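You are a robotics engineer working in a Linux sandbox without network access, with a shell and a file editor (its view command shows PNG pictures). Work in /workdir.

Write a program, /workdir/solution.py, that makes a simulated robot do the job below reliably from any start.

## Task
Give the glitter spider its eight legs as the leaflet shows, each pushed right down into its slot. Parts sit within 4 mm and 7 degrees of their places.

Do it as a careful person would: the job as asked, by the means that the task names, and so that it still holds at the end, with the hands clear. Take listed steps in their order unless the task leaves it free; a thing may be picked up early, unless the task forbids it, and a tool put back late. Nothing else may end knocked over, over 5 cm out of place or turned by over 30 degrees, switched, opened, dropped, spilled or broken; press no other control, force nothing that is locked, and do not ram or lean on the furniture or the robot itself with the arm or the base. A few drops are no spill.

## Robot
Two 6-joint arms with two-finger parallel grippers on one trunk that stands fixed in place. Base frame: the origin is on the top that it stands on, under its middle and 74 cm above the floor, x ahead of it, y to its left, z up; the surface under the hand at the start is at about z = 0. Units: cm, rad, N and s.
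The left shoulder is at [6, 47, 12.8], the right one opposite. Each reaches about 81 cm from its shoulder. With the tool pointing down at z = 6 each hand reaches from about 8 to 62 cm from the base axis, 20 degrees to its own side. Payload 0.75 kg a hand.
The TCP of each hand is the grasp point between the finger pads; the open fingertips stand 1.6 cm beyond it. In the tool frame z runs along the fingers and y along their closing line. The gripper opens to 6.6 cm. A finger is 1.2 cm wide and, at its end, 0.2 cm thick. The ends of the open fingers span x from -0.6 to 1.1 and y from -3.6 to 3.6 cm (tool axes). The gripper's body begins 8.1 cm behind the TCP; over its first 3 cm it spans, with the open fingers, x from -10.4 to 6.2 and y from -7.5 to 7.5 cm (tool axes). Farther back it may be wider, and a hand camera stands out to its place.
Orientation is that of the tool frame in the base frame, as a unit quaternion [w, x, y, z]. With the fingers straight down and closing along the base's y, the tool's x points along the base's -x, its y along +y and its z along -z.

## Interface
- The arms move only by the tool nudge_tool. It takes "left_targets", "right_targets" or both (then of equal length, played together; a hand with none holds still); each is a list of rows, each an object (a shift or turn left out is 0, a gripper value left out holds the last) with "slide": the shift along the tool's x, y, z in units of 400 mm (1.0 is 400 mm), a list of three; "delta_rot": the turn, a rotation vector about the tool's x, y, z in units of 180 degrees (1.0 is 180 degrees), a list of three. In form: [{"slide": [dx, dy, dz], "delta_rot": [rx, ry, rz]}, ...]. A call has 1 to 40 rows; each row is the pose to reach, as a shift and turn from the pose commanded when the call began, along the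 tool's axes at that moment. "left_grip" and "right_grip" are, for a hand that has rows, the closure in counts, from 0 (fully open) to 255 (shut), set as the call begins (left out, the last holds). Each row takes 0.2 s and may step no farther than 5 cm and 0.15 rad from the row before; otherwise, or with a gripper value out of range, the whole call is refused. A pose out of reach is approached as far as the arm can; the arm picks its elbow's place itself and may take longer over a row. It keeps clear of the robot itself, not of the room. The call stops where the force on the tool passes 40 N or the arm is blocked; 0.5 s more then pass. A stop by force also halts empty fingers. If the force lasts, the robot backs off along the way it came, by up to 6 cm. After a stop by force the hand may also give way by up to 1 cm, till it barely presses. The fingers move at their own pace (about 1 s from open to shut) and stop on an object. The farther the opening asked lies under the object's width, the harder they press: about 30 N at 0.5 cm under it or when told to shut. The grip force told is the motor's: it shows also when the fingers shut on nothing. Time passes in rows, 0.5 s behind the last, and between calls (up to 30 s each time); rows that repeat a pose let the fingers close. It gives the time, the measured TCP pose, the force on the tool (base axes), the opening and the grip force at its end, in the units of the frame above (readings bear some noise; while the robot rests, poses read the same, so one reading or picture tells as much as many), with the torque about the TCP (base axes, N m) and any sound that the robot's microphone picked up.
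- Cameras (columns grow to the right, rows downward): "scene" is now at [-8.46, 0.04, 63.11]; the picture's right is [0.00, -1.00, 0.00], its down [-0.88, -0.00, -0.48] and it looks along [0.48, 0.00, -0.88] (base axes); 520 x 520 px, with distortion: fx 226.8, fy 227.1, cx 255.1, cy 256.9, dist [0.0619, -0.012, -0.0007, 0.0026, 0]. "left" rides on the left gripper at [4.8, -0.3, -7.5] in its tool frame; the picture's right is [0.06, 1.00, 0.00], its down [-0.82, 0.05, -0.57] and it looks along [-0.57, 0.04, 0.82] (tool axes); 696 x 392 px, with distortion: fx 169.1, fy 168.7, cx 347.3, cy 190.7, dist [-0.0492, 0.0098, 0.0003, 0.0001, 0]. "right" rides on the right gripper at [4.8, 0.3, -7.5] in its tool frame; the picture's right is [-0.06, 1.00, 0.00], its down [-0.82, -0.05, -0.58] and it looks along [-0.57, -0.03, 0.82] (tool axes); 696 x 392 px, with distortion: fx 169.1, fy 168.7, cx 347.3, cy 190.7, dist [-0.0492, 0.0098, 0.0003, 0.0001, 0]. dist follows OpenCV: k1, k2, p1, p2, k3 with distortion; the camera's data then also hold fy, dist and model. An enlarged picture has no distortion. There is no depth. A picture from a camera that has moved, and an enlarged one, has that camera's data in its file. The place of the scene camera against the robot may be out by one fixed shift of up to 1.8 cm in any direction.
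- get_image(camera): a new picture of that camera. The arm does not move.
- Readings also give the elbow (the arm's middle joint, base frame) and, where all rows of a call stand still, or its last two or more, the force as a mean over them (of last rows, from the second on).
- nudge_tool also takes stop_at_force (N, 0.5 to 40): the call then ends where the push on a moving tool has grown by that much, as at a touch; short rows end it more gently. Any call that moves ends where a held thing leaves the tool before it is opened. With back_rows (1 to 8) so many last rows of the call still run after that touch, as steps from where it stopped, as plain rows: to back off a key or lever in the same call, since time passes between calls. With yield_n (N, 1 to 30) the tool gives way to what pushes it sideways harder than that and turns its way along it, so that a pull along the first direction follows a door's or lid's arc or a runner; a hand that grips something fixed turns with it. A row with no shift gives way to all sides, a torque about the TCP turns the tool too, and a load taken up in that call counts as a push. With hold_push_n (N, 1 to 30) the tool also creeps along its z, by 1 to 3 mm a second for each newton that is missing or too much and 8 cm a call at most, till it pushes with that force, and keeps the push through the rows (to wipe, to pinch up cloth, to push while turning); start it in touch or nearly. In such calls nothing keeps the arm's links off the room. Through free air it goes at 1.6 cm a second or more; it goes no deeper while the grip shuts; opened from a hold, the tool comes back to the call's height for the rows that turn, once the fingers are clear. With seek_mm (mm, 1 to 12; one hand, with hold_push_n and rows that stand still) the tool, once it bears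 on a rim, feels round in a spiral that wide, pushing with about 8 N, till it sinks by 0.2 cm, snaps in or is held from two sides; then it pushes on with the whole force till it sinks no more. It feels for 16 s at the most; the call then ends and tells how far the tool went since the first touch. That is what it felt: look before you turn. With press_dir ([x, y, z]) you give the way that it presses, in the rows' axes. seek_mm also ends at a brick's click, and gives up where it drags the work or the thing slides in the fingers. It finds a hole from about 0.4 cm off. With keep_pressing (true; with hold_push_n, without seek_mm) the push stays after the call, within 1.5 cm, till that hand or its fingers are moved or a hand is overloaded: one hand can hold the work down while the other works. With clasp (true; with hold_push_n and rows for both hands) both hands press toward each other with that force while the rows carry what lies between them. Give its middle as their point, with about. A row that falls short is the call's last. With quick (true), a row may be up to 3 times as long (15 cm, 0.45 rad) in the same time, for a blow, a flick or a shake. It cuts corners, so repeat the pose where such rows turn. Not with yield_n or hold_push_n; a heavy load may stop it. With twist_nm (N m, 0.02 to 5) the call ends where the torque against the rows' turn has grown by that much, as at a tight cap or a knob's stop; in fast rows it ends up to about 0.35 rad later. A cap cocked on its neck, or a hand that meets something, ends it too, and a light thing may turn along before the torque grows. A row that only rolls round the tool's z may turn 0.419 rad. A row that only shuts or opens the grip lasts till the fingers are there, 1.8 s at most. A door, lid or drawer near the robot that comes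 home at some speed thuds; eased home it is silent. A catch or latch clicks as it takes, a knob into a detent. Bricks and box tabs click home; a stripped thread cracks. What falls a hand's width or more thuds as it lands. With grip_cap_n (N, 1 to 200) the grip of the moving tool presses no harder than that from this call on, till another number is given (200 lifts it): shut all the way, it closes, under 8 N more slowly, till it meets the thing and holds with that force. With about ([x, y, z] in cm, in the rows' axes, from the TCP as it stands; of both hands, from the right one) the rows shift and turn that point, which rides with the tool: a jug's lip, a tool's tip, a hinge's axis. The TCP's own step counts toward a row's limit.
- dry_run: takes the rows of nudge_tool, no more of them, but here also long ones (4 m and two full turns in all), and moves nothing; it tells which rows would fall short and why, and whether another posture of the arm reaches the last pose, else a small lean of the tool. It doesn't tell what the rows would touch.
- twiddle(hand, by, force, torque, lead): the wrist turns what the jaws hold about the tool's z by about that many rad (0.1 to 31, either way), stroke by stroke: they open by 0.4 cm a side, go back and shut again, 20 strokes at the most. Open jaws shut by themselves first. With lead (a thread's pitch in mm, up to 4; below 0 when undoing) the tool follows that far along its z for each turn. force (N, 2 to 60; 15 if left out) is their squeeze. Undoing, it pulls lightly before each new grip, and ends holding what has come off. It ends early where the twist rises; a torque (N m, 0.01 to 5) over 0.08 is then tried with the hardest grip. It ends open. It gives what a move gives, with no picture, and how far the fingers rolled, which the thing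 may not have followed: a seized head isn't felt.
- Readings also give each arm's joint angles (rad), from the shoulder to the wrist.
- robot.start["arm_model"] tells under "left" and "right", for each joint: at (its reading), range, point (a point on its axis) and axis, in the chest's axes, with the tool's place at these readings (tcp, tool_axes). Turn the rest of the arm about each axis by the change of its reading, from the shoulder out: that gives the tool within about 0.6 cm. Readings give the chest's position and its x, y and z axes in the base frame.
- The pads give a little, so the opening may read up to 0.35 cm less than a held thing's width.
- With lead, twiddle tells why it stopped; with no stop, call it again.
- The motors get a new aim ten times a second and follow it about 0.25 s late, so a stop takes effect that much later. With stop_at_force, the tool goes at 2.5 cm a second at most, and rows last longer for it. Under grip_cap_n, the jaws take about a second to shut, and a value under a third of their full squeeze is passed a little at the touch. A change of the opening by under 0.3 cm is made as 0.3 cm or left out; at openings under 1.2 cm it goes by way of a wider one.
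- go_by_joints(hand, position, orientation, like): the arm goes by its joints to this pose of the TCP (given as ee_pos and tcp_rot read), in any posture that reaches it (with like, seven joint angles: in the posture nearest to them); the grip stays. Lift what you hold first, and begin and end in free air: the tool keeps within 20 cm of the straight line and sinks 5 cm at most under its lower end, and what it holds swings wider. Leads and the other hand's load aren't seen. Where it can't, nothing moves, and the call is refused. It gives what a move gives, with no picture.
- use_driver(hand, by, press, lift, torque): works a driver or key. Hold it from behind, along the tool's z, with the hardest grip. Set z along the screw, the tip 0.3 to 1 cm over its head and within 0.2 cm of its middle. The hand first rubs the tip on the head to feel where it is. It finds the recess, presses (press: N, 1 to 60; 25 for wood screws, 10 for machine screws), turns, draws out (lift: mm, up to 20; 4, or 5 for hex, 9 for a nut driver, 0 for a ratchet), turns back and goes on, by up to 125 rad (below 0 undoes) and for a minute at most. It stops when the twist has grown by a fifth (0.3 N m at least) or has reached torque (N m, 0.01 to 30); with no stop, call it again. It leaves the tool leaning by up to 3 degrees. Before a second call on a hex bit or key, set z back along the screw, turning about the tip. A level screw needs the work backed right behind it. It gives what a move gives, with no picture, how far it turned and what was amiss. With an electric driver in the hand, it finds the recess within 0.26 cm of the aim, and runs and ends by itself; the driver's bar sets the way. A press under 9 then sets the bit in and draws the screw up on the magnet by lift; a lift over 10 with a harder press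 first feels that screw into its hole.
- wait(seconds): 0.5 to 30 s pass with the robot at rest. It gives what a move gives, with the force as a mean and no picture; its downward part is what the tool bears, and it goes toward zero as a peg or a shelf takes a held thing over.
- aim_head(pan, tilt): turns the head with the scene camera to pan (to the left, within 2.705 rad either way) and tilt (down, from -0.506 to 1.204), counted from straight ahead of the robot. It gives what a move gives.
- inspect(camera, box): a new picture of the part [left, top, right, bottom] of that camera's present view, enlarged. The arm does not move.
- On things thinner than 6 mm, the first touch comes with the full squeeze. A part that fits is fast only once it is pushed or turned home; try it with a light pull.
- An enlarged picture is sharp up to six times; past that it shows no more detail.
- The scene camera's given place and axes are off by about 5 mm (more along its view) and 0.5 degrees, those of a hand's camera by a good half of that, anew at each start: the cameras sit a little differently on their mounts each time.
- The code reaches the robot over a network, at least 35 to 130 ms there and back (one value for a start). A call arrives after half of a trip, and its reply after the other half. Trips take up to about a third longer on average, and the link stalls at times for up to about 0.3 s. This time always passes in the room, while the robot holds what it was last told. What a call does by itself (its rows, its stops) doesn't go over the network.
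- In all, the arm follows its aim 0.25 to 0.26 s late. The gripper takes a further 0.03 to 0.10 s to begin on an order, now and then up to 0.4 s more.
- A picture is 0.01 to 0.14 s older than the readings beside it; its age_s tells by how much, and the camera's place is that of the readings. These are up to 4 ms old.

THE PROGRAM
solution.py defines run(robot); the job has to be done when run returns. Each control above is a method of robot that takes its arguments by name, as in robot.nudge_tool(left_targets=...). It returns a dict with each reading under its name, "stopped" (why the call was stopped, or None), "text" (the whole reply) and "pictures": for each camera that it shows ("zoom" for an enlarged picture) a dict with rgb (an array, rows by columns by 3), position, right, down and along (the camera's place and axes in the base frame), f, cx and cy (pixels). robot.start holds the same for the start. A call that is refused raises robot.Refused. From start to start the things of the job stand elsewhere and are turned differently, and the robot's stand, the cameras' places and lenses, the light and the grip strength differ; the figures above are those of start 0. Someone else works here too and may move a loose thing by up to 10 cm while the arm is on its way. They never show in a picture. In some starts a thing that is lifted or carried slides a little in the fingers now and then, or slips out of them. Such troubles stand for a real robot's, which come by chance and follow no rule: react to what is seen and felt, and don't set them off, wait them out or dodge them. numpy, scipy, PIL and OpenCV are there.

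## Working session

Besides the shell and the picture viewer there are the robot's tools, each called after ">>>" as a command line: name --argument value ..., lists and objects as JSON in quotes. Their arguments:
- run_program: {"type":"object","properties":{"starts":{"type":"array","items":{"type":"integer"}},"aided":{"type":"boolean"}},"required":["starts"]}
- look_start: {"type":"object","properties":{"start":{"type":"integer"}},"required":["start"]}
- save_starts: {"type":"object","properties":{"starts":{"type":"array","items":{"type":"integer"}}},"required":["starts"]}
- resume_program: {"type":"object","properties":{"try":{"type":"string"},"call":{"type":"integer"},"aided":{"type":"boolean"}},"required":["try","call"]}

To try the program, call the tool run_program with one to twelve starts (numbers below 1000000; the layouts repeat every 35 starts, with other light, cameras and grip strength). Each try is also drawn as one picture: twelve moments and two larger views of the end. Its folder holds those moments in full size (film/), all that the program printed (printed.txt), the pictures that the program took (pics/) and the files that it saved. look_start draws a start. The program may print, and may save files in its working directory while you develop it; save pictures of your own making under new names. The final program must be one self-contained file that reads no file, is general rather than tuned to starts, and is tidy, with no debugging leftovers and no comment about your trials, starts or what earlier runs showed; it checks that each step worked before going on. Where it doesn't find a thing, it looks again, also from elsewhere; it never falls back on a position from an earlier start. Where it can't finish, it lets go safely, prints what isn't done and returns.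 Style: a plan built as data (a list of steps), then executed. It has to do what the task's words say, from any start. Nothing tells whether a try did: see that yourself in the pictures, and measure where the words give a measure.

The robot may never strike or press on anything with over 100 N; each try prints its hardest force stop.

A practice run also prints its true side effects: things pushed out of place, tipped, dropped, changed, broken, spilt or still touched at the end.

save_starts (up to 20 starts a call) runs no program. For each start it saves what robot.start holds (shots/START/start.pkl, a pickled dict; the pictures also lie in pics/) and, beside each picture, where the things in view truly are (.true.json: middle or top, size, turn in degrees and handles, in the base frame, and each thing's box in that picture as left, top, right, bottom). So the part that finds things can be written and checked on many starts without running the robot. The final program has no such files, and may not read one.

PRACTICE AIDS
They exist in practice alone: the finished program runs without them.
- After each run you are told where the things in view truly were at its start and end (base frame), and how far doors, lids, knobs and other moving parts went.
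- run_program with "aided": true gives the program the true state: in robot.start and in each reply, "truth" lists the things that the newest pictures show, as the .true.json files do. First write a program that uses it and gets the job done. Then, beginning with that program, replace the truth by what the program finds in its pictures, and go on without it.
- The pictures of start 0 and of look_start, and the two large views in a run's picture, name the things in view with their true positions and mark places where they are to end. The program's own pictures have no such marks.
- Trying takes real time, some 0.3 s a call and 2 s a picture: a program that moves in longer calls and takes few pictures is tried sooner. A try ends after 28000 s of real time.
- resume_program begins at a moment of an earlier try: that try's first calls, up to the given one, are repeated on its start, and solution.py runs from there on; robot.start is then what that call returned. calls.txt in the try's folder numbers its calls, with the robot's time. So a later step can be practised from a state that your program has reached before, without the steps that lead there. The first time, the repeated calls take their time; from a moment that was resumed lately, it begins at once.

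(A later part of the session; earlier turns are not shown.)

```bash
cd /workdir; cat src/4_arm.py
```

```text
# -------------------------------------------------------------------------------------- the robot

class Setback(Exception):
    """A step did not go as planned: the hands draw back, and it is tried again from a new look."""


class Link:
    """The robot, with its latest readings."""

    def __init__(self, robot):
        self.robot, self.state = robot, robot.start

    def call(self, control, **arguments):
        try:
            reply = getattr(self.robot, control)(**arguments)
        except self.robot.Refused as refusal:
            raise Setback(f"{control} was refused: {refusal}") from None
        if "left_ee_pos" in reply:
            self.state = reply
        dbg_call(control, arguments, reply)  #dbg
        return reply


class SceneCamera:
    def __init__(self, link):
        self.link, self.shift = link, np.zeros(3)
        self.aimed, self.whole, self.gain = None, None, 1.0

    def aim(self, pan, tilt):
        if self.aimed != (pan, tilt):
            self.link.call("aim_head", pan=pan, tilt=tilt)
            self.whole = View(self.link.call("get_image", camera="scene")["pictures"]["scene"])
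            self.aimed, self.gain = (pan, tilt), self.whole.white_balance()

    def look(self, points):
        reply = self.link.call("inspect", camera="scene", box=self.whole.box(points - self.shift))
        view = View(reply["pictures"]["zoom"], self.gain)
        view.pose[:3, 3] += self.shift
        return view


class Arm:
    """An arm whose true pose is its read one, corrected for its joints' zeros and its hand's mount."""

    JOINTS = [0, 1, 3, 4, 5, 6]
    STRETCH, WRIST, SHOULDER_HEIGHT = 60.0, 20.0, 12.8

    def __init__(self, link, side):
        self.link, self.side, self.sign = link, side, SIDES[side]
        self.model = link.robot.start["arm_model"][side]
        self.camera = View(link.robot.start["pictures"][side])
        self.gain = self.camera.white_balance()
        self.mount = inverse(self.reading()) @ self.camera.pose
        self.errors = np.zeros(12)
        self.load = None  # a Leg, posed in the tool's frame

    def sense(self, name):
        return np.array(self.link.state[f"{self.side}_{name}"])

    def reading(self):
        w, x, y, z = self.sense("tcp_rot")
        return pose(Rotation.from_quat([x, y, z, w]).as_matrix(), self.sense("ee_pos"))

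    def forward(self, angles):
        frame = level(z=self.SHOULDER_HEIGHT)
        for j in self.JOINTS:
            axis, point = np.array(self.model["axis"][j]), np.array(self.model["point"][j])
            turn = Rotation.from_rotvec(axis / np.linalg.norm(axis) * (angles[j] - self.model["at"][j])).as_matrix()
            frame = frame @ pose(turn, point - turn @ point)
        u, _, v = np.linalg.svd(np.array(self.model["tool_axes"]).T)
        return frame @ pose(u @ v, self.model["tcp"])

    def roll_at(self, frame, near=0.0):
        """About the last joint's angle at a pose, within half a turn of near."""
        roll = self.sign * (yaw_and_tilt(frame)[0] - bearing_from(self.side, frame[:2, 3]))
        return near + wrap(roll - near)

    def solve(self, target, roll):
        angles = np.array([-self.sign * bearing_from(self.side, target[:2, 3]), .2, 0, 1.2, 0, 1.7, roll])
        scale = np.array([1, 1, 1, 20, 20, 20])
        for _ in range(12):
            frame = self.forward(angles)
            miss = offset(frame, target) * scale
            if np.abs(miss).max() < 1e-3:
                break
            slopes = np.stack([offset(frame, self.forward(angles + np.eye(7)[j] * 1e-5)) * scale / 1e-5
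                               for j in self.JOINTS], 1)
            change = np.linalg.solve(slopes.T @ slopes + .01 * np.eye(6), slopes.T @ miss)
            angles[self.JOINTS] += change * min(1, .5 / np.abs(change).max())
        return angles

    def correction(self, angles, errors):
        """The true pose of the fingers in the frame of the read one."""
        zeros = np.insert(errors[:6], 2, 0)
        return inverse(self.forward(angles)) @ self.forward(angles + zeros)

    def tool(self):
        return self.reading() @ self.correction(self.sense("joint angles"), self.errors)

    def held(self):
        return [Leg(self.load.kind, self.tool() @ self.load.pose)] if self.load else []

    def learn(self, sightings, body):
        """Finds the errors from sightings (reading, joint angles, the body seen from the camera); returns the body."""
        noise = np.array([.06, .06, .06, .004, .004, .003])
        likely = np.array([.012, .012, .012, .04, .04, .05, .2, .2, .2, .004, .004, .004, 1.5, 1.5, .012])

        def moved(guess):
            return body @ level(guess[12], guess[13], 0, guess[14])

        def misses(guess):
            seen = [reading @ self.correction(angles, guess) @ from_twist(guess[6:12]) @ self.mount @ sight
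                    for reading, angles, sight in sightings]
            return np.concatenate([offset(moved(guess), frame) / noise for frame in seen] + [guess / likely])

        solution = least_squares(misses, np.r_[self.errors, 0, 0, 0])
        self.errors = solution.x[:12]
        return moved(solution.x), float(np.sqrt(np.mean(solution.fun ** 2)))

    def look(self, points):
        self.camera.pose = self.tool() @ from_twist(self.errors[6:]) @ self.mount
        reply = self.link.call("inspect", camera=self.side, box=self.camera.box(points, 3))
        view = View(reply["pictures"]["zoom"], self.gain)
        view.pose = self.camera.pose
        return view

    def within_reach(self, target):
        """The target, drawn toward the shoulder as far as the arm needs."""
        wrist = place(target, (0, 0, -self.WRIST)) - (*shoulder(self.side), self.SHOULDER_HEIGHT)
        distance, most = np.linalg.norm(wrist[:2]), np.sqrt(self.STRETCH ** 2 - wrist[2] ** 2) - .7
        return level(*(wrist[:2] / distance * min(0, most - distance))) @ target

    def reaches(self, target):
        """Whether the arm gets to a pose with its joints well inside their ranges and its wrist bent."""
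        if not np.allclose(self.within_reach(target), target):
            return False
        angles = self.solve(target, self.roll_at(target))
        low, high = np.array(self.model["range"]).T
        inside = np.minimum(angles - low, high - angles)[self.JOINTS].min()
        return inside > 6 * DEG and angles[5] > 20 * DEG and np.abs(offset(self.forward(angles), target)).max() < .01

    def path(self, target, pace):
        """Rows to a true pose: straight, with the last joint kept inside its range."""
        start, roll = self.reading(), self.sense("joint angles")[6]
        end_roll, limit = self.roll_at(target), self.model["range"][6][1] - .5 * DEG
        if abs(self.roll_at(target, roll) - roll) < 25 * DEG and abs(self.roll_at(target, roll)) < limit + 12 * DEG:
            end_roll = self.roll_at(target, roll)
        angles = self.solve(target, end_roll) - np.insert(self.errors[:6], 2, 0)
        end = target @ inverse(self.correction(angles, self.errors))
        excess = angles[6] - np.clip(angles[6], -limit, limit)
        end = end @ level(yaw=self.sign * excess)

        first, last = (np.r_[frame[:3, 3], self.roll_at(frame, near), yaw_and_tilt(frame)[1]]
                       for frame, near in ((start, roll), (end, angles[6])))
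        for count in itertools.count(max(1, int(np.ceil(np.linalg.norm(last[:3] - first[:3]) / pace)))):
            poses = [from_twist(np.delete(at, 3)) @ hand(0, 0, 0, bearing_from(self.side, at[:2]) + self.sign * at[3])
                     for at in np.linspace(first, last, count + 1)]
            if count > abs(last[3] - first[3]) and all(np.linalg.norm(offset(a, b)[3:]) < .13
                                                       for a, b in zip(poses, poses[1:])):
                return [offset(start, frame) for frame in poses[1:]]

    def send(self, rows, **options):
        options[f"{self.side}_targets"] = [{"slide": [float(value) for value in row[:3] / 40],
                                            "delta_rot": [float(value) for value in row[3:] / np.pi]} for row in rows]
        stopped = self.link.call("nudge_tool", **options)["stopped"]
        if stopped:
            raise Setback(f"the {self.side} arm was stopped: {stopped}")

    def move(self, target, pace=3.0, **options):
        rows = self.path(target, pace)
        while len(rows) > 39:
            self.send(rows[:min(40, len(rows) // 2)], **options)
            rows = self.path(target, pace)
        self.send(rows + rows[-1:], **options)

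    def shift(self, way, turn=(0, 0, 0), pace=0.25):
        """Moves the command by this much along the base's axes, wherever the tool has got to."""
        to_tool = self.tool()[:3, :3].T
        count = int(np.ceil(max(np.linalg.norm(way) / pace, np.linalg.norm(turn) / .1, 1)))
        rows = list(np.linspace(0, np.r_[to_tool @ way, to_tool @ turn], count + 1)[1:])
        self.send(rows + rows[-1:])

    def settle(self, target, tolerance):
        for _ in range(4):
            if np.abs(offset(self.tool(), target)[:3]).max() < tolerance:
                break
            self.move(target)

    def grip(self, width):
        """Sets the opening; returns what it has become."""
        self.send([np.zeros(6)], **{f"{self.side}_grip": int(round(255 * (1 - width / 6.6)))})
        return float(self.sense("width"))
```

```bash
cd /workdir; cat src/5_job.py | head -420
```

```text
# ---------------------------------------------------------------------------------------- the job

TRAVEL_HEIGHT = 25.0  # of the tool: a held leg's foot then passes over the legs on the boards
OUTLOOKS = [((24, 36, 27), (0, 1.0)), ((13, 31, 30), (.15, .85))]  # where the hands wait, the head's pan and tilt
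TOP_RIM = ring(BODY_RADIUS, np.arange(12) * 30 * DEG)
ATTEMPTS = 10


def swing(load):
    """How far a leg's foot has swung down in the fingers."""
    return np.arctan2(load.pose[2, 0], -load.pose[0, 0])


def hull(leg):
    return place(leg.pose, np.r_[upright(OUTLINE[leg.kind], -1), upright(OUTLINE[leg.kind], 1)])


class Job:
    def __init__(self, robot):
        self.link = Link(robot)
        self.scene = SceneCamera(self.link)
        self.arms = {side: Arm(self.link, side) for side in SIDES}
        self.fitted, self.pressed, self.calibrated = [], [], []
        self.body, self.legs, self.planner = None, [], None
        self.stands, self.untouched = [], []  # the legs as they stood in the boards, and those no hand has gone for
        self.known, self.tried = None, []  # what lies round a fallen leg, and where a hand has gone for it
        self.makeshift = False  # whether the leg in hand is held otherwise than by the thigh hold

    def holder(self):
        return next((arm for arm in self.arms.values() if arm.load), None)

    # Looking

    def rise(self, arm):
        here = arm.tool()
        if here[2, 3] < TRAVEL_HEIGHT - 1.5:
            arm.move(raised(here, min(6, TRAVEL_HEIGHT - here[2, 3])), pace=2)
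            arm.move(arm.within_reach(raised(here, TRAVEL_HEIGHT - here[2, 3])))

    def park(self, arm, which=0):
        """Straight up and then aside, out of the scene camera's way."""
        x, y, z = OUTLOOKS[which][0]
        target = hand(x, y * arm.sign, z, bearing_from(arm.side, np.array([x, y * arm.sign])))
        self.rise(arm)
        if np.linalg.norm(arm.tool()[:3, 3] - target[:3, 3]) > 2.5:
            arm.move(target, pace=4)

    def clear_view(self, which):
        for arm in self.arms.values():
            self.park(arm, which)
        self.scene.aim(*OUTLOOKS[which][1])

    def sight_spider(self, guess):
        """The body's pose near the guess, or None, and the scene camera's picture of it."""
        view = self.scene.look(place(guess, np.r_[TOP_RIM * 3.2 - (0, 0, 3), TOP_RIM * 2.2 + (0, 0, 9)]))
        yaws = heading(guess) + np.arange(-6, 6.1, 1.5) * DEG
        score, guess = find_body([view], *around(guess, 1.5), self.fitted, yaws=yaws, cell=.15)
        match = fit(spider_edges(self.fitted), [view], guess, (1, 1, 1.5, .002, .002, .03), (8, 5, 3, 2.5))
        dbg("scene body", score, match.count, match.share)  #dbg
        if score < .5 or match.count < 25 or match.share < .4:
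            return None, view
        way = match.pose[:3, 3] - view.pose[:3, 3] if self.scene.shift.any() else np.array([0, 0, 1.0])
        way *= (BODY_TOP - match.pose[2, 3]) / way[2]
        view.pose[:3, 3] += way
        if not self.scene.shift.any():
            self.scene.shift += way
        return level(*(match.pose[:3, 3] + way), heading(match.pose)), view

    def survey(self):
        """Finds the body, the loose legs and the free table; looks from elsewhere if something is missed."""
        holder, best = self.holder(), None
        for which in range(len(OUTLOOKS)):
            self.clear_view(which)
            views = [self.scene.look(corners((27, y, 5), (24, 22, 5))) for y in (-33, 0, 33)]
            before = self.scene.shift.copy()
            score, guess = find_body(views, (4, 52), (-30, 30), self.fitted)
            body = self.sight_spider(guess)[0] if score > .45 else None
            if body is None:
                continue
            for view in views:
                view.pose[:3, 3] += self.scene.shift - before
            held = holder.held() if holder else []
            legs = [leg for leg in find_legs(views, (4, 56), (-50, 50), seated_legs(body, self.fitted) + held)
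                    if np.linalg.norm(leg.pose[:2, 3] - body[:2, 3]) > 6
                    and (not self.stands or any(distance_between(leg, other) < 3 for other in self.untouched))]
            if best is None or len(legs) >= len(self.legs):
                best, self.body, self.legs = which, body, legs
                self.planner = Planner(Table(views, body, self.fitted), self.fitted, legs + held,
                                       holder and holder.side)
            dbg_survey(self)  #dbg
            if len(legs + held + self.fitted) >= len(SLOTS):
                break
        if best is None:
            raise Setback("the body is not to be seen")

    def sight_body(self, arm, doubt, tilt=0.02):
        """Finds the body anew with a hand's camera, within the doubt of where it was."""
        held = arm.held()
        tabs = [place(leg.pose, corners((0, 0, 0), 1.4)) for leg in held if doubt < 1]
        view = arm.look(np.concatenate([place(self.body, TOP_RIM * (1.05 + doubt / BODY_RADIUS))] + tabs))
        guesses, loose = [self.body], max(doubt, .2)
        if doubt >= 1:
            heights = self.body[2, 3] + np.linspace(-10, 10, 1 + 2 * int(tilt * 20)) * tilt * (tilt > .05)
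            yaws = heading(self.body) + np.arange(-5, 5.1) * doubt * DEG
            guesses.append(find_body([view], *around(self.body, doubt), self.fitted, heights, yaws, .15)[1])
        match = best_fit(spider_edges(self.fitted, moved(inverse(self.body), held), root_only=True), [view], guesses,
                         (loose, loose, max(loose / 3, 15 * tilt), tilt, tilt, .05 * loose))
        dbg("sight body", doubt, match.count, match.share, offset(self.body, match.pose) * U)  #dbg
        if match.count < 35 or match.share < .45:
            raise Setback(f"the {arm.side} hand does not see the body where it was")
        self.body = match.pose
        return view

    def sight_leg(self, arm, leg, doubt):
        """Finds a standing leg anew with a hand's camera."""
        knee = upright(SPINE[leg.kind])[2]
        view = arm.look(place(leg.pose, np.r_[corners((0, 0, 0), 1.2 + doubt), corners(knee, .8 + doubt / 2)]))
        guesses = [leg.pose]
        if doubt >= 1:
            stances = [level(yaw=turn) @ pose(leg.pose[:3, :3], (0, 0, leg.pose[2, 3]))
                       for turn in np.arange(-12, 12.1, 1.5) * DEG]
            guesses.append(scan([view], leg_marks(leg.kind), stances, *around(leg.pose, doubt), .12)[0][1])
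        match = best_fit(leg_edges(leg.kind), [view], [guess @ level(x) for guess in guesses for x in (0, .6)],
                         (.5, .5, .05, .003, .002, .05), (24, 16, 10, 6, 4, 2.5))
        dbg("sight leg", doubt, match.count, match.share, offset(leg.pose, match.pose) * U)  #dbg
        if match.count < 30 or match.share < .45:
            raise Setback(f"the {arm.side} hand does not see the {leg.kind} leg where it was")
        return Leg(leg.kind, match.pose)

    def sight_load(self, arm, spread=(.08, .1, .6, .02, .25, .04), bare_tab=True, view=None):
        """Measures how the leg lies in the fingers, where it may have slid down or swung about their tips."""
        leg, tip = arm.held()[0], arm.tool() @ FINGERTIP
        on_tip = inverse(tip) @ leg.pose
        measure = joined([(leg_edges(leg.kind, bare_tab), on_tip)])
        reaches = (6, 4, 2.5) if view else (40, 24, 14, 8, 4, 2.5)
        for swings in ((-.1, .4), (0, .6, 1.2)):
            tips = [tip @ pitched(angle) for angle in swings]
            views = [view or arm.look(np.concatenate([hull(Leg(leg.kind, frame @ on_tip)) for frame in tips]))]
            match = best_fit(measure, views, tips if len(tips) > 2 else [tip], spread, reaches)
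            if match.share > .5 or view or not bare_tab:
                break
        dbg("sight load", match.count, match.share, offset(tip, match.pose) * U, "swing", swing(Leg(0, inverse(arm.tool()) @ match.pose @ on_tip)) / DEG, dbg_tilt(arm))  #dbg
        if match.count < 25 or match.share < .4:
            raise Setback(f"the {arm.side} hand does not see the leg in its fingers")
        arm.load = Leg(leg.kind, inverse(arm.tool()) @ match.pose @ on_tip)

    # Getting ready

    def calibrate(self, arm, rolls=(0, 80, 150, -70)):
        """Learns an arm's errors by looking at the slots with the hand turned several ways."""
        before, sightings = self.body, []
        middle = before[:2, 3]
        for roll in rolls:
            yaw = bearing_from(arm.side, middle) + roll * DEG * arm.sign
            arm.move(arm.within_reach(hand(*(middle + 2 * np.array([np.cos(yaw), np.sin(yaw)])), 17, yaw)))
            if not sightings:
                self.sight_body(arm, 4, tilt=.15)
            view = self.sight_body(arm, 1.5 if sightings else .3, tilt=.1)
            sightings.append((arm.reading(), arm.sense("joint angles"), inverse(view.pose) @ self.body))
            self.body, misfit = arm.learn(sightings, before)
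        dbg("calibrated", arm.side, misfit, arm.errors[:6] / DEG, arm.errors[6:9], offset(before, self.body) * U)  #dbg
        self.park(arm)
        after = self.sight_spider(before)[0]
        if after is None or np.abs(offset(before, after)[:2]).max() > .3 or misfit > 2.5:
            arm.errors[:] = 0
            raise Setback("the body did not lie still while the arm looked at it")
        self.scene.shift[:2] += (self.body[:2, 3] - before[:2, 3]) / (1 + len(self.calibrated))

    def get_to_know(self, side):
        self.survey()
        self.make_room()
        self.calibrate(self.arms[side])
        self.calibrated.append(side)

    def hold_for_sliding(self, spots):
        """The best way (arm, hold in the body frame, width) for a free hand to slide the body along these spots."""
        holds = [(seat(slot) @ hand(1.6, 0, 5.3, 0), LEG_THICKNESS) for slot in self.fitted]
        if not any(abs(slot.bearing) < 50 * DEG for slot in self.fitted):
            holds += [(hand(HEAD[0], 0, -.3, yaw), 2 * HEAD_RADIUS) for yaw in ((np.pi,) if holds else (0, np.pi))]
        ways = []
        for (hold, width), arm in itertools.product(holds, self.arms.values()):
            xy, yaw = carried(spots, hold[:2, 3]), spots[:, 2] + heading(hold) + np.pi
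            roll = np.abs(np.unwrap(wrap(yaw - bearing_from(arm.side, xy)))).max()
            margin = arm_margin(arm.side, xy, yaw).min()
            if not arm.load and margin > -3 and roll < EASY_ROLL:
                ways.append((min(margin, 6) - roll + (arm.side in self.calibrated) + width, arm, hold, width))
        return max(ways, key=lambda way: way[0])[1:] if ways else None

    def make_room(self):
        """Slides the body till both arms reach its slots and the legs have room."""
        for _ in range(3):
            here = spot_of(self.body)
            dbg("ease", self.planner.ease(here[None])[0])  #dbg
            if self.planner.ease(here[None])[0] > (0.3 if self.calibrated else 1.2):
                return
            for spot in itertools.islice(self.planner.better_spots(here), 200):
                way = self.hold_for_sliding(np.linspace(here, spot, 8))
                if way:
                    self.slide_body(*way, level(spot[0], spot[1], BODY_TOP, spot[2]))
                    self.survey()
                    break
            else:
                return

    def take_hold(self, arm, hold, width):
        """Grips the spider at a hold in the body frame, where it is this wide."""
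        arm.grip(6.6 if width > 1 else 1.5)
        arm.move(arm.within_reach(raised(self.body @ hold, TRAVEL_HEIGHT - BODY_TOP - hold[2, 3])))
        for height, doubt in ((12 if self.fitted and width > 1 else 9, 2), (4.5, 1)):
            arm.move(arm.within_reach(raised(self.body @ hold, height)), pace=1.5, stop_at_force=20)
            self.sight_body(arm, doubt)
            self.body = level(*self.body[:3, 3], heading(self.body))
            arm.settle(arm.within_reach(raised(self.body @ hold, height)), .2)
        arm.move(self.body @ hold, pace=.6, stop_at_force=15)
        arm.settle(self.body @ hold, .2)
        if abs(arm.grip(0) - width + .1) > .4:
            raise Setback("the fingers missed the spider")

    def slide_body(self, arm, hold, width, target):
        dbg("slide", arm.side, width, spot_of(self.body) * [1, 1, 57.3], spot_of(target) * [1, 1, 57.3])  #dbg
        if not arm.errors.any():
            shift = self.scene.shift.copy()
            self.calibrate(arm, rolls=(0, 70, -70))
            target = level(*(self.scene.shift - shift)) @ target
        self.take_hold(arm, hold, width)
        end = raised(target, self.body[2, 3] - BODY_TOP) @ hold
        arm.move(raised(end, .2 if width > 1 else 0), pace=.8)
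        arm.move(end)
        self.let_go(arm, 6.6 if width > 1 else 1.4)

    # Taking a leg

    def let_go(self, arm, width):
        arm.load = None
        arm.grip(width)
        here = arm.tool()
        for back in (1, 2.5, 6):
            arm.move(here @ level(z=-back), pace=back / 3)

    def fetch(self, slot):
        """The arm for this slot, with a leg for it held by the thigh."""
        self.survey()
        if not self.stands:
            self.stands = self.untouched = self.legs
        if self.makeshift or sum(leg.kind == slot.kind for leg in self.planner.legs + self.fitted) < len(SLOTS) / 2:
            self.recover(slot)
        self.make_room()
        if self.holder():
            return self.holder()
        side = self.planner.next_side(spot_of(self.body))
        legs = [leg for leg in self.legs if leg.kind == slot.kind]
        if not legs:
            raise Setback(f"no {slot.kind} leg is to be seen")
        leg = next((leg for leg in legs if nearer_side(leg.pose) == side), legs[0])
        arm, hold = self.arms[nearer_side(leg.pose)], thigh_hold(slot)
        arm.grip(2.8)
        arm.move(arm.within_reach(raised(leg.pose @ hold, TRAVEL_HEIGHT - leg.pose[2, 3] - hold[2, 3])))
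        arm.move(raised(leg.pose @ hold, 11.5 - hold[2, 3]), pace=1.5)
        self.untouched = [other for other in self.untouched if distance_between(leg, other) > 3]
        leg = self.sight_leg(arm, leg, 2.5)
        arm.move(raised(leg.pose @ hold, 2), pace=1.5, stop_at_force=20)
        self.draw(arm, leg, hold)
        return arm

    def draw(self, arm, leg, hold):
        """Takes a standing leg that is between the open fingers, and lifts it."""
        leg = self.sight_leg(arm, leg, .5)
        arm.move(leg.pose @ hold, pace=.5)
        arm.settle(leg.pose @ hold, .15)
        dbg("at leg", offset(leg.pose @ hold, arm.tool()) * U)  #dbg
        width = arm.grip(0)
        if abs(width - LEG_THICKNESS + .1) > .25:
            raise Setback(f"the fingers closed to {width:.2f} cm, not on the leg")
        here = arm.tool()
        arm.load, self.makeshift = Leg(leg.kind, inverse(here) @ leg.pose), False
        self.sight_load(arm, (.3, .1, .2, .02, .002, .05), bare_tab=False)
        for height in (1, 2, 3):
            arm.move(raised(here, height), pace=.35)
        self.rise(arm)

    def stand(self, arm):
        """Stands the held leg on the free table and loosens the grip: the foot lands first and swings it level."""
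        self.rise(arm)
        load = arm.load
        foot = upright(OUTLINE[load.kind])[OUTLINE[load.kind][:, 1].argmin()]
        lean = np.arctan2(foot[2] + TAB_DEPTH, foot[0] + .7)
        stance = self.planner.free_stance(arm.side, self.body, arm.held()[0].pose) @ level(z=2.05) @ pitched(lean)
        tip = (inverse(load.pose) @ FINGERTIP)[:3, 3]
        targets = [hand(*place(stance @ pitched(angle, foot), tip), heading(stance)) @ inverse(FINGERTIP)
                   for angle in np.linspace(max(swing(load) - lean, 0), 0, 5)]
        arm.move(arm.within_reach(raised(targets[0], TRAVEL_HEIGHT - targets[0][2, 3])))
        arm.move(raised(targets[0], 2), pace=1.5)
        for target in targets:
            arm.move(target, pace=.5)
        arm.load = None
        arm.grip(1.3)
        return Leg(load.kind, stance)

    def has_slipped(self, arm):
        """Whether the leg has swung too far to go in, or has slid so far that the fingertips are near its edge."""
        self.sight_load(arm)
        x, _, z = (inverse(arm.load.pose) @ FINGERTIP)[:3, 3]
        inside = cv2.pointPolygonTest(np.float32(OUTLINE[arm.load.kind]), (x, z), True)
        dbg("  inside", inside)  #dbg
        return abs(swing(arm.load)) > 12 * DEG or inside < 0

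    # Getting back a leg that has fallen

    def locate(self, kind, spot, turn):
        """The leg that lies near the spot, or None, from a hand's pictures on four sides of it."""
        arm, views = self.arms["left" if spot[1] > 0 else "right"], []
        for x, y in ((-1, -9), (-9, 0), (-1, 9), (5, 0)):
            xy = place(level(*spot, bearing_from(arm.side, spot[:2]) + turn), (x, y, 0))[:2]
            for middle in (np.zeros(2), shoulder(arm.side)):
                xy = middle + (xy - middle) * max(1, 17 / np.linalg.norm(xy - middle))
            arm.move(arm.within_reach(hand(*xy, TRAVEL_HEIGHT, bearing_from(arm.side, xy))))
            views.append(arm.look(corners(spot + (0, 0, 2), (11, 11, 4.5))))
        return find_stray(views, kind, self.known, spot)

    def recover(self, slot):
        if not self.holder():
            self.retrieve(slot)
        while self.holder() and self.makeshift:
            self.hand_over(slot)
        self.survey()

    def retrieve(self, slot):
        """Looks for a leg that is neither in a board nor in the spider, and picks it up if a hand can get at it."""
        for which in range(len(OUTLOOKS)):
            self.clear_view(which)
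            views = [self.scene.look(corners((24, y, 3), (34, 22, 3))) for y in (-42, 0, 42)]
            self.known = Known(self.body, self.legs + seated_legs(self.body, self.fitted), self.stands,
                               find_leaflet(views))
            views += [arm.look(corners((*arm.tool()[:2, 3], 0), (25, 25, 0))) for arm in self.arms.values()]
            for spot in stray_spots(views, slot.kind, self.known):
                leg = self.locate(slot.kind, spot, turn=45 * DEG * which)
                self.clear_view(which)
                if leg:
                    return self.pick_up(slot, leg)

    def pick_up(self, slot, leg):
        arms = sorted(self.arms.values(), key=lambda arm: -arm.sign * leg.pose[1, 3])
        for hold, arm in itertools.product(ranked_holds(slot, leg, self.known, self.tried), arms):
            if all(arm.reaches(leg.pose @ hold.pose @ level(z=-back)) for back in (0, 4)):
                start = leg.pose @ hold.pose @ level(z=-14)
                dbg("pick", arm.side, hold.width, hold.risk, (leg.pose @ hold.pose)[:3, 2:].T, hold.pose[:3, 2:].T)  #dbg
                arm.move(arm.within_reach(raised(start, max(0, TRAVEL_HEIGHT - start[2, 3]))))
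                self.tried.append(leg.pose @ hold.pose)
                self.take(arm, slot, leg, hold)
                here = arm.tool()
                for height in (1, 3):
                    arm.move(raised(here, height) if self.makeshift else here @ level(z=-height), pace=.5)
                return self.rise(arm)

    def sight_stray(self, arm, leg, doubt, views):
        """Finds a leg in any pose anew, from these views and a new one."""
        views.append(arm.look(np.concatenate([hull(leg) + corner for corner in corners(0, doubt)])))
        if len(views) == 1:
            shifts = ring(2 * doubt, np.arange(6) * 60 * DEG) @ views[0].pose[:3, :3].T
            match = fit_stray(views, leg, self.known, doubt, (40, 24, 14, 8, 4, 2.5), shifts)
        else:
            leg = Leg(leg.kind, fit_stray(views[-1:], leg, self.known, .2, (20, 12, 7, 4)).pose)
            match = fit_stray(views[-2:], leg, self.known, doubt, (8, 4, 2.5))
        dbg("sight stray", match.count, match.share, offset(leg.pose, match.pose) * U, dbg_stray(Leg(leg.kind, match.pose)))  #dbg
        if match.count < 15 or match.share < .2:
            raise Setback(f"the {arm.side} hand does not see the fallen leg where it was")
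        return Leg(leg.kind, match.pose)

    def close_in(self, arm, target, rest):
        """Goes on along the fingers till the tool is at the target or rests lightly on something."""
        for _ in range(10):
            axes, miss = arm.tool()[:3, :3], offset(arm.tool(), target)[:3]
            push = (rest - arm.sense("wrist_force")) @ axes[:, 2]
            if push > 6:
                arm.shift(axes[:, 2] * (4 - push) / 25)
            if push > 6 or miss[2] < .1:
                break
            arm.shift(axes @ (*.7 * miss[:2], min(miss[2], .4)))
        dbg("at stray", miss * 10, push)  #dbg

    def take(self, arm, slot, leg, hold):
        """Comes up to a hold along the fingers, looking as it goes, and grips."""
        arm.grip(hold.width + SLACK)
        try:
            views = []
            for back, doubt in ((14, 1), (7, .5), (2.8, .3)):
                arm.move(arm.within_reach(leg.pose @ hold.pose @ level(z=-back)), pace=1.5, stop_at_force=20)
                leg = self.sight_stray(arm, leg, doubt, views)
            arm.move(leg.pose @ hold.pose @ level(z=-2.2))
            rest = arm.sense("wrist_force")
            for opening in (hold.width + .5, 0):
                self.close_in(arm, leg.pose @ hold.pose, rest)
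                width = arm.grip(opening)
            dbg("width", width, hold.width)  #dbg
            if abs(width - hold.width + .1) > .3:
                raise Setback(f"the fingers closed to {width:.2f} cm, not on the leg")
        except Setback:
            self.let_go(arm, 3.3)
            raise
        arm.load = Leg(leg.kind, inverse(arm.tool()) @ leg.pose)
        self.makeshift = not np.allclose(hold.pose, thigh_hold(slot))
        if not self.makeshift:
            self.sight_load(arm, (.2, .2, .2, .05, .01, .05), bare_tab=False)

    def hand_over(self, slot):
        """Passes the held leg to a better hold of the other hand; where there is none, lays it on the free table."""
        giver, taker = sorted(self.arms.values(), key=lambda arm: not arm.load)
        with contextlib.suppress(Setback):
            giver.load = moved(inverse(giver.tool()), [self.sight_stray(giver, giver.held()[0], .5, [])])[0]
        given = inverse(giver.load.pose)
        for hold in aims(slot):
            dbg("margin", handover_margins(hold, given[None])[0])  #dbg
            for meeting in meetings(given, hold.pose, giver.sign) if handover_margins(hold, given[None]) > 0 else ():
                start = meeting @ hold.pose @ level(z=-14)
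                if giver.reaches(meeting @ given) and taker.reaches(meeting @ hold.pose) and taker.reaches(start):
                    giver.move(meeting @ given)
                    taker.move(start)
                    self.take(taker, slot, giver.held()[0], hold)
                    self.let_go(giver, 3.3)
                    return self.park(giver)
```

```bash
cd /workdir; sed -n 420,620p src/5_job.py
```

```text
                    return self.park(giver)
        self.lay_down(giver)
        raise Setback("the leg had to be laid down for a new hold")

    def lay_down(self, arm):
        self.rise(arm)
        stance = self.planner.free_stance(arm.side, self.body, arm.held()[0].pose)
        turned = hand(0, 0, 0, heading(stance))
        points = place(turned, np.r_[hull(arm.load), FINGERTIP[None, :3, 3]])
        target = level(*place(stance, (4, 0, 0))[:2] - points.mean(0)[:2], -points[:, 2].min()) @ turned
        arm.move(arm.within_reach(raised(target, TRAVEL_HEIGHT - target[2, 3])))
        arm.move(raised(target, 3), pace=1.5, stop_at_force=20)
        self.close_in(arm, target, arm.sense("wrist_force"))
        self.let_go(arm, 3.3)

    # Fitting a leg

    def tool_over(self, arm, slot, height):
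        return self.body @ seat(slot) @ level(z=height) @ inverse(arm.load.pose)

    def miss(self, arm, slot):
        """The twist from the slot's seat to the held leg, with the shift taken at the tip of its tab."""
        tip = level(z=-TAB_DEPTH)
        return offset(self.body @ seat(slot) @ tip, arm.held()[0].pose @ tip)

    def steer(self, arm, slot, down, aim=(0, 0), lean=True):
        """Takes back most of the sideways miss, and the lean, while going down by this much."""
        miss, axes = self.miss(arm, slot), (self.body @ seat(slot))[:3, :3]
        way = axes @ np.r_[.7 * (aim - miss[:2]), -down]
        turn = axes @ (-miss[3:] * lean)
        arm.shift(way + np.cross(turn, arm.tool()[:3, 3] - place(arm.held()[0].pose, (0, 0, -TAB_DEPTH))), turn)

    def line_up(self, arm, slot):
        """Brings the tab to just over its slot; gives up if the leg has slipped in the fingers."""
        for height, doubt in ((16, 3), (7, 1)):
            if self.has_slipped(arm):
                return False
            arm.move(arm.within_reach(self.tool_over(arm, slot, height)))
            self.sight_body(arm, doubt)
        arm.move(self.tool_over(arm, slot, 5), pace=1)
        self.steer(arm, slot, .8)
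        if self.has_slipped(arm):
            return False
        self.sight_load(arm, (.03, .05, .05, .01, .05, .01), view=self.sight_body(arm, .2, tilt=.01))
        for _ in range(8):
            miss = self.miss(arm, slot)
            dbg("  hover", miss * U)  #dbg
            if miss[2] < TAB_DEPTH + .65 and np.abs(miss[:2]).max() < .12:
                break
            self.steer(arm, slot, np.clip(miss[2] - TAB_DEPTH - .45, 0, .5), lean=np.abs(miss[3:]).max() > DEG)
        return True

    def enter(self, arm, slot, rest):
        """Taps with the tab till it is in the mouth of its slot."""
        taps = 0
        for _ in range(24):
            miss, push = self.miss(arm, slot), arm.sense("wrist_force")[2] - rest
            dbg("  enter", miss * U, push)  #dbg
            if miss[2] < TAB_DEPTH - .5:
                return True
            taps += push > 6
            aim = .03 * taps * np.array([np.cos(2.4 * taps), np.sin(2.4 * taps)])
            self.steer(arm, slot, -push / 12 if push > 6 else .35, aim, lean=False)
        return False

    def push_home(self, arm, slot, rest):
        """Goes down till the leg bears firmly, then takes the push off again."""
        for _ in range(12):
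            arm.shift([0, 0, -.5])
            height, push = self.miss(arm, slot)[2], arm.sense("wrist_force")[2] - rest
            dbg("  down", self.miss(arm, slot) * U, arm.sense("wrist_force"))  #dbg
            if push > (12 if height < .35 else 20) or height < -.4:
                break
        for _ in range(6):
            push = arm.sense("wrist_force")[2] - rest
            if push < 3:
                break
            arm.shift([0, 0, min(push / 16, 1.2)])
            dbg("  up", self.miss(arm, slot) * U, arm.sense("wrist_force"))  #dbg

    def tab_is_in(self, arm, slot):
        """Whether the held leg stands in its slot; if the camera can't tell, the arm's readings decide."""
        with contextlib.suppress(Setback):
            self.sight_body(arm, .5)
            self.sight_load(arm, bare_tab=False)
        miss = self.miss(arm, slot)
        dbg("  in?", miss * U)  #dbg
        return miss[2] < TAB_DEPTH - .45 and np.abs(miss[:2]).max() < .6

    def insert(self, arm, slot):
        for _ in range(6):
            if not self.line_up(arm, slot):
                self.draw(arm, self.stand(arm), thigh_hold(slot))
                continue
            rest = arm.sense("wrist_force")[2]
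            if self.enter(arm, slot, rest):
                self.push_home(arm, slot, rest)
            if self.tab_is_in(arm, slot):
                self.fitted.append(slot)
                return self.let_go(arm, 1.4)
            arm.move(raised(arm.tool(), 4), pace=.5)
        raise Setback(f"the tab does not go into the {slot.name} slot")

    def press_down(self, slot, in_body):
        """Takes a leg that stands high or askew in its slot, sets it straight and pushes it home."""
        hold = in_body @ hand(1.6, 0, 5.3, 0)
        there = self.body @ hold
        arm = self.arms[max(SIDES, key=lambda side: arm_margin(side, there[:2, 3], heading(there) + np.pi))]
        self.take_hold(arm, hold, LEG_THICKNESS)
        try:
            arm.load = Leg(slot.kind, inverse(arm.tool()) @ self.body @ in_body)
            rest = arm.sense("wrist_force")[2]
            self.steer(arm, slot, 0)
            self.push_home(arm, slot, rest)
        finally:
            self.let_go(arm, 1.4)

    def check_seats(self):
        """Looks whether each fitted leg is there, straight and right down; pushes one that is not."""
        for arm in self.arms.values():
            self.park(arm)
        body, view = self.sight_spider(self.body)
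        if body is None:
            self.survey()
            body, view = self.sight_spider(self.body)
        if body is None:
            raise Setback("the spider is not to be seen")
        self.body = body
        for slot in self.fitted:
            home = body @ seat(slot)
            guesses = [home @ level(z=z) @ pitched(angle) for z, angle in ((0, 0), (.7, 0), (1.2, .1), (1.7, .1))]
            match = best_fit(seat_edges(slot, self.fitted), [view], guesses, (.006, .01, .4, .02, .008, .03),
                             (6, 4, 2.5), lead=1.5)
            miss, spine = offset(home, match.pose), place(match.pose, upright(along(SPINE[slot.kind], 20)))
            if slot == self.fitted[-1] or len(self.fitted) == 8 or miss[2] > .25: dbg("seat", slot.name, match.count, match.share, miss * U)  #dbg
            if match.share < .25 and sample(view.shade(slot.kind), view.pixels(spine)[None]).mean() < .2:
                self.fitted.remove(slot)
                raise Setback(f"the {slot.name} leg is not in its slot")
            if (miss[2] > .4 or np.linalg.norm(miss[3:]) > 6 * DEG) and self.pressed.count(slot) < 2:
                self.pressed.append(slot)
                self.press_down(slot, inverse(body) @ match.pose)
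                raise Setback(f"the {slot.name} leg was not right down")

    def add_leg(self, slot):
        for due in SLOTS[:SLOTS.index(slot) + 1]:
            if due not in self.fitted:
                self.insert(self.fetch(due), due)
        self.check_seats()

    # After a setback

    def draw_back(self):
        """Forgets a leg that has left the fingers, and lets go of anything that was not meant to be carried."""
        for arm in self.arms.values():
            if arm.load and arm.sense("width") < .4:
                arm.load = None
            if not arm.load and arm.sense("gripper_force") > 5:
                self.let_go(arm, 6.6 if arm.sense("width") > 2 else 1.4)

    def put_away(self, side):
        if self.arms[side].load:
            self.lay_down(self.arms[side])
        self.park(self.arms[side])


PLAN = [("get_to_know", side) for side in SIDES] + [("add_leg", slot) for slot in SLOTS]
RETREAT = [("put_away", side) for side in SIDES]


def carry_out(job, step, argument):
    """Tries a step till it works; a picture that the sums can make nothing of counts as a setback, too."""
    for _ in range(ATTEMPTS):
        try:
            job.draw_back()
            getattr(job, step)(argument)
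            return True
        except (Setback, ValueError, LookupError, cv2.error) as setback:
            dbg("SETBACK", setback, "" if isinstance(setback, Setback) else _traceback.format_exc())  #dbg
            print(f"Setback: {setback}")
    return False


def run(robot):
    job = Job(robot)
    _D['job'] = job  #dbg
    for step, argument in PLAN:
        dbg("==", step, argument)  #dbg
        if not carry_out(job, step, argument):
            for retreat in RETREAT:
                carry_out(job, *retreat)
            undone = [slot.name for slot in SLOTS if slot not in job.fitted or slot == argument]
            print(f"Not done: the {', '.join(undone)} leg(s).")
            return
    print("All eight legs are in.")
```

```bash
cd /workdir; cat dev/j2.py dev/j3.py src/dbg.py src/build.py; sed -n 1,143p src/1_kit.py
```

```text
import json,glob,re,sys,numpy as np
np.set_printoptions(precision=1,suppress=True,linewidth=200)
rows=[]
for d in sorted(glob.glob('/workdir/runs/0[12]*')):
    if int(d.split('/')[-1][:3])<18 or (len(sys.argv)>1 and not any(a in d for a in sys.argv[1:])): continue
    try: L={l['n']:l for l in map(json.loads,open(d+'/log.jsonl'))}
    except Exception: continue
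    for line in open(d+'/dbg.txt'):
        m=re.match(r'\[(\d+)\] at leg',line)
        if not m: continue
        n=int(m[1]); side=[k for k in L[n]['args'] if 'targets' in k]
        if not side or n+6 not in L or any(L[n+k]['name']!='nudge_tool' for k in (3,4,5,6)): continue
        side=side[0].split('_')[0]; P=lambda k:np.array(L[n+k]['r'][side+'_ee_pos']); F=lambda k:L[n+k]['r'][side+'_wrist_force'][2]
        if P(0)[2]<8: continue
        bz=[max([t['centre'][2] for t in L[n+k]['truth'] or [] if 'board' in t['name']]+[0]) for k in (3,4,5,6)]
        tl=[t.get('tilt',0) for k in (-1,2) for t in [min([t for t in L[n+k]['truth'] if 'r leg' in t['name']],key=lambda t:np.linalg.norm(np.array(t['centre'][:2])-P(0)[:2]-(0,4*np.sign(P(0)[1]))))]]
        rows.append((d.split('/')[-1],n,[F(k) for k in (0,1,3,4,5,6)]+[np.linalg.norm((P(k)-P(1))[:2])*10 for k in (3,4,5)]+[P(k)[2]-P(1)[2] for k in (3,4,5)]+bz+tl))
A=np.array([r[2] for r in rows]); print(len(A)); print('F0 Fg F1 F2 F3 F9 | lat1 2 3 | dz1 2 3 | board z | tilt before, gripped')
for q in (0,1,5,50,95,99,100): print(q,np.percentile(A,q,axis=0))
for r in rows:
    if max(r[2][12:16])>2.25: print(r[0],r[1],np.array(r[2]))
import json,glob,re,sys,numpy as np
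np.set_printoptions(precision=1,suppress=True,linewidth=200)
rows=[]
for d in sorted(glob.glob('/workdir/runs/0[12]*')):
    if int(d.split('/')[-1][:3])<18: continue
    try: L={l['n']:l for l in map(json.loads,open(d+'/log.jsonl'))}
    except Exception: continue
    for line in open(d+'/dbg.txt'):
        m=re.match(r'\[(\d+)\] at leg',line)
        if not m: continue
        n=int(m[1]); side=[k for k in L[n]['args'] if 'targets' in k]
        if not side or n+6 not in L or any(L[n+k]['name']!='nudge_tool' for k in (3,4,5,6)): continue
        side=side[0].split('_')[0]; P=lambda k:np.array(L[n+k]['r'][side+'_ee_pos']); F=lambda k:L[n+k]['r'][side+'_wrist_force'][2]; Q=lambda k:np.array(L[n+k]['r'][side+'_joint angles'])
        if P(0)[2]<8: continue
        k0=max(k for k in range(-8,0) if L[n+k]['name']=='inspect')
        rad=P(1)[:2]-(6,47 if side=='left' else -47); r=np.linalg.norm(rad); rad/=r; lat=(P(3)-P(1))[:2]*10
        bz=max(max([t['centre'][2] for t in L[n+k]['truth'] or [] if 'board' in t['name']]+[0]) for k in (3,4,5,6))
        rows.append((d.split('/')[-1],n,bz>2.25,[F(k0-3),F(k0-1),F(k0+1),F(4),F(5),F(6),F(5)+F(k0+1),F(5)+F(k0-1),F(5)+F(k0-3),r,lat@rad,lat@[-rad[1],rad[0]],*((Q(3)-Q(1))[[0,1,3,5]]*1000),*((Q(6)-Q(5))[[0,1,3,5]]*1000/(P(6)-P(5))[2])]))
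A=np.array([r[3] for r in rows if not r[2]]); print('Fd7 Fd2 Fd0 F2 F3 F9 | sums | r latrad lattan | dq step1 | dq per cm')
for q in (0,1,5,50,95,99,100): print(q,np.percentile(A,q,axis=0))
for r in rows:
    if r[2]: print(r[0],r[1],np.array(r[3]))
import json as _json, time as _time, pickle as _pickle, traceback as _traceback, builtins as _b
U = np.array([10, 10, 10, 57.3, 57.3, 57.3])
np.set_printoptions(precision=1, suppress=True, linewidth=200)
_D = {"n": 0, "log": None, "truth": None, "t": _time.time(), "clock": 0, "job": None}
_F = open("dbg.txt", "w")
def dbg(*a):
    print(f"[{_D['n']}]", *[round(float(x), 2) if isinstance(x, (float, np.floating)) else x for x in a], flush=True, file=_F)
def dbg_call(control, arguments, reply):
    _D["n"] += 1
    if _D["log"] is None: _D["log"] = open("log.jsonl", "w")
    if reply.get("truth") and arguments.get("camera") == "scene":
        _D["last"] = reply["truth"]
    r = {k: v for k, v in reply.items() if k not in ("pictures", "text", "truth") and "times; it" not in k}
    t = reply.get("text", "")
    extra = [l for l in t.split("\n") if l and (":" not in l or not l.startswith(("left_", "right_", "chest", "head", "clock", "left joints", "right joints")))]
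    extra = [l for l in extra if "so far" not in l]
    if reply.get("truth"): _D["any"] = reply["truth"]
    if extra and control == "nudge_tool": dbg("TEXT", " | ".join(extra)[:260])
    job, st = _D["job"], None
    if job and control == "inspect":
        st = {"body": job.body, "fitted": [SLOTS.index(s) for s in job.fitted], "shift": job.scene.shift, "gain": job.scene.gain}
        arm = job.arms.get(arguments["camera"])
        if arm:
            st.update(gain=arm.gain, cam=arm.camera.pose, tool=arm.tool(), errors=arm.errors, load=arm.load and [arm.load.kind, arm.load.pose])
    _D["log"].write(_json.dumps({"n": _D["n"], "wall": round(_time.time() - _D["t"], 1), "name": control, "args": {a: (b[-1] if "targets" in a else b) for a, b in arguments.items()}, "r": r, "truth": reply.get("truth"), "st": st}, default=lambda o: np.asarray(o).tolist()) + "\n"); _D["log"].flush()
def dbg_survey(job):
    s = ""
    for t in _D.get("last") or []:
        if "body" in t["name"]:
            a = (t["yaw"] - 90) * DEG
            s = f"true {np.array(t['centre'][:2]) + 2.15 * np.array([np.cos(a), np.sin(a)])} {wrap(a) / DEG:.0f}"
    dbg("survey", spot_of(job.body) * [1, 1, 57.3], s, "shift", job.scene.shift, " ".join(f"{l.kind[0]}({l.pose[0,3]:.0f},{l.pose[1,3]:.0f},{heading(l.pose)/DEG:.0f})" for l in job.legs), f"t={_time.time()-_D['t']:.0f}")


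def dbg_tilt(arm):
    c = place(arm.held()[0].pose, (4.5, 0, 2))
    ts = sorted([t for t in _D.get("any") or [] if "leg" in t["name"]], key=lambda t: np.linalg.norm(np.array(t["centre"]) - c))
    return f"hand {np.degrees(np.arcsin(arm.tool()[2, 0])):.1f} true {ts[0].get('tilt', 0)}" if ts else ""


def dbg_stray(leg):
    c = place(leg.pose, {"long": (5.29, 0, 2.82), "short": (4.1, 0, 1.7)}[leg.kind])
    ts = sorted([t for t in _D.get("any") or [] if leg.kind in t["name"]], key=lambda t: np.linalg.norm(np.array(t["centre"]) - c))
    return f"at {c} err {c - ts[0]['centre']} tilt {np.degrees(np.arccos(leg.pose[2, 2])):.0f}/{ts[0].get('tilt', 0):.0f}" if ts else ""


def print(*a, **k):
    _b.print(*(a if k else [str(x)[:75] for x in a]), **k)


import glob,sys
fs=sorted(glob.glob('/workdir/src/[0-9]_*.py')); final='final' in sys.argv
if not final: fs.insert(1,'/workdir/src/dbg.py')
s=''.join(open(f).read() for f in fs)
if final: s=''.join(l for l in s.splitlines(True) if not l.rstrip().endswith('#dbg'))
for f in sys.argv[1:]:
    if f.endswith('.py'): s+='\n'+open(f).read()
open('/workdir/solution.py','w').write(s); compile(s,'solution.py','exec'); print(len(s.splitlines()),'lines')
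"""Gives the glitter spider its eight legs, in the order of the leaflet.

The scene camera finds the body and the legs. The body is slid to where both arms can work on it,
and each arm learns its own errors by looking at the slots. Each leg is then drawn from its board,
steered into its slot by the hand's camera, pushed home and checked. Units: cm, rad, N.
"""
import contextlib
import itertools
from collections import namedtuple

import cv2
import numpy as np
from scipy.optimize import least_squares
from scipy.spatial.transform import Rotation

DEG = np.pi / 180

# ---------------------------------------------------------------------------------------- the kit

# Body frame: the middle of the slotted top, x toward the head.
BODY_TOP, BODY_RADIUS = 3.0, 4.7
SLOT_RING, SLOT_LENGTH, SLOT_WIDTH = 3.03, 1.7, 0.9
HEAD, HEAD_RADIUS = np.array([6.35, 0, -0.8]), 2.25
TAIL, TAIL_RADIUS = np.array([-8.7, 0, 0.5]), 4.4

# Each slot's bearing from the head, the leg that the leaflet gives it (long is purple, short orange), and
# the place (x, z) on that leg's thigh for the tool: as low as the leg's neighbour leaves room for the fingers.
Slot = namedtuple("Slot", "name bearing kind thigh")
SLOTS = [Slot(f"{row} {side}", sign * bearing * DEG, kind, thigh)
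         for row, bearing, kind, thigh in (("rear", 140, "long", (.85, 4.0)), ("third", 107, "short", (1.65, 5.3)),
                                           ("second", 73, "short", (1.2, 4.5)), ("front", 40, "long", (1.05, 4.6)))
         for side, sign in (("left", 1), ("right", -1))]

# Leg frame: on the tab's axis at the underside of the collar, x toward the foot, z up.
LEG_THICKNESS, TAB_DEPTH, BOARD_TOP = 0.8, 2.0, 4.2
ROOT = [(-.98, .9), (-.98, 0), (-.8, 0), (-.8, -1.8), (-.7, -2), (.7, -2), (.8, -1.8), (.8, 0), (1.2, 0), (1.2, .9)]
OUTLINE = {
    "long": np.array(ROOT + [(.96, .9), (2.04, 4.39), (4.94, 6.75), (8.29, 3.28), (10.82, -2.72), (11.1, -2.96),
                             (11.5, -2.85), (11.55, -2.45), (9.31, 3.89), (5.51, 8.41), (5.17, 8.6), (4.78, 8.59),
                             (4.4, 8.32), (.76, 5.22), (-.7, .9)]),
    "short": np.array(ROOT + [(.99, .9), (1.84, 3.13), (3.95, 4.59), (6.5, 2.24), (8.45, -2.75), (8.72, -2.97),
                              (9.1, -2.9), (9.17, -2.46), (7.56, 2.86), (4.55, 6.2), (4.18, 6.39), (3.75, 6.34),
                              (3.41, 6.09), (.61, 4.05), (-.7, .9)]),
}
SPINE = {"long": np.array([(0, .45), (1.4, 4.8), (4.97, 7.7), (8.8, 3.6), (11.1, -2.4)]),
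         "short": np.array([(0, .45), (1.22, 3.6), (3.98, 5.5), (7.03, 2.55), (8.75, -2.4)])}

LEAFLET_WIDTH, LEAFLET_LEAN = 42.0, 32 * DEG

# A leg somewhere in the room.
Leg = namedtuple("Leg", "kind pose")


# ------------------------------------------------------------------------------------------ poses

def pose(rotation=np.eye(3), position=(0, 0, 0)):
    matrix = np.eye(4)
    matrix[:3, :3], matrix[:3, 3] = rotation, position
    return matrix


def level(x=0.0, y=0.0, z=0.0, yaw=0.0):
    c, s = np.cos(yaw), np.sin(yaw)
    return pose([[c, -s, 0], [s, c, 0], [0, 0, 1]], (x, y, z))


def from_twist(twist):
    """The pose with this shift (three numbers) and rotation vector (three more)."""
    return pose(Rotation.from_rotvec(twist[3:]).as_matrix(), twist[:3])


def inverse(frame):
    return pose(frame[:3, :3].T, -frame[:3, :3].T @ frame[:3, 3])


def offset(frame, other):
    """The twist that leads from one pose to the other, in the axes of the first."""
    between = inverse(frame) @ other
    return np.r_[between[:3, 3], Rotation.from_matrix(between[:3, :3]).as_rotvec()]


def place(frame, points):
    return np.asarray(points, float) @ frame[:3, :3].T + frame[:3, 3]


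def heading(frame):
    return np.arctan2(frame[1, 0], frame[0, 0])


def wrap(angle):
    return (angle + np.pi) % (2 * np.pi) - np.pi


def raised(frame, height):
    return level(z=height) @ frame


def hand(x, y, z, yaw):
    """A tool that points down, with its camera looking along the yaw."""
    return level(x, y, z, yaw) @ np.diag([-1.0, 1, -1, 1])


def yaw_and_tilt(tool):
    """A tool's turn as the yaw of one that points down, and the level rotation vector that then tilts it."""
    axis = np.cross((0, 0, -1), tool[:3, 2])
    tilt = axis / np.sinc(np.arccos(np.clip(-tool[2, 2], -1, 1)) / np.pi)
    return heading(from_twist(np.r_[0, 0, 0, -tilt]) @ tool) + np.pi, tilt


def pitched(angle, point=(0, 0, 0)):
    """A turn about the y axis through a point; it takes a leg's foot down."""
    return level(*point) @ from_twist((0, 0, 0, 0, angle, 0)) @ inverse(level(*point))


def seat(slot):
    """A seated leg's pose in the body frame."""
    return level(yaw=slot.bearing) @ level(SLOT_RING)


def thigh_hold(slot):
    """The tool on the thigh of the leg for this slot, in the leg's frame."""
    return hand(slot.thigh[0], 0, slot.thigh[1], 0)


def upright(profile, y=0.0):
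    """Points (x, z) of a leg's side view as points of the leg frame."""
    return np.c_[profile[:, 0], np.full(len(profile), y), profile[:, 1]]


def ring(radius, bearings, z=0.0):
    return np.c_[radius * np.cos(bearings), radius * np.sin(bearings), np.full(len(bearings), z)]


def corners(middle, half):
    return np.array(middle) + np.array(list(itertools.product((-1, 1), repeat=3))) * half


def along(line, count):
    """Evenly spaced points on a polyline."""
    run = np.r_[0, np.cumsum(np.linalg.norm(np.diff(line, axis=0), axis=1))]
    return np.stack([np.interp(np.linspace(0, run[-1], count), run, column) for column in line.T], 1)
```

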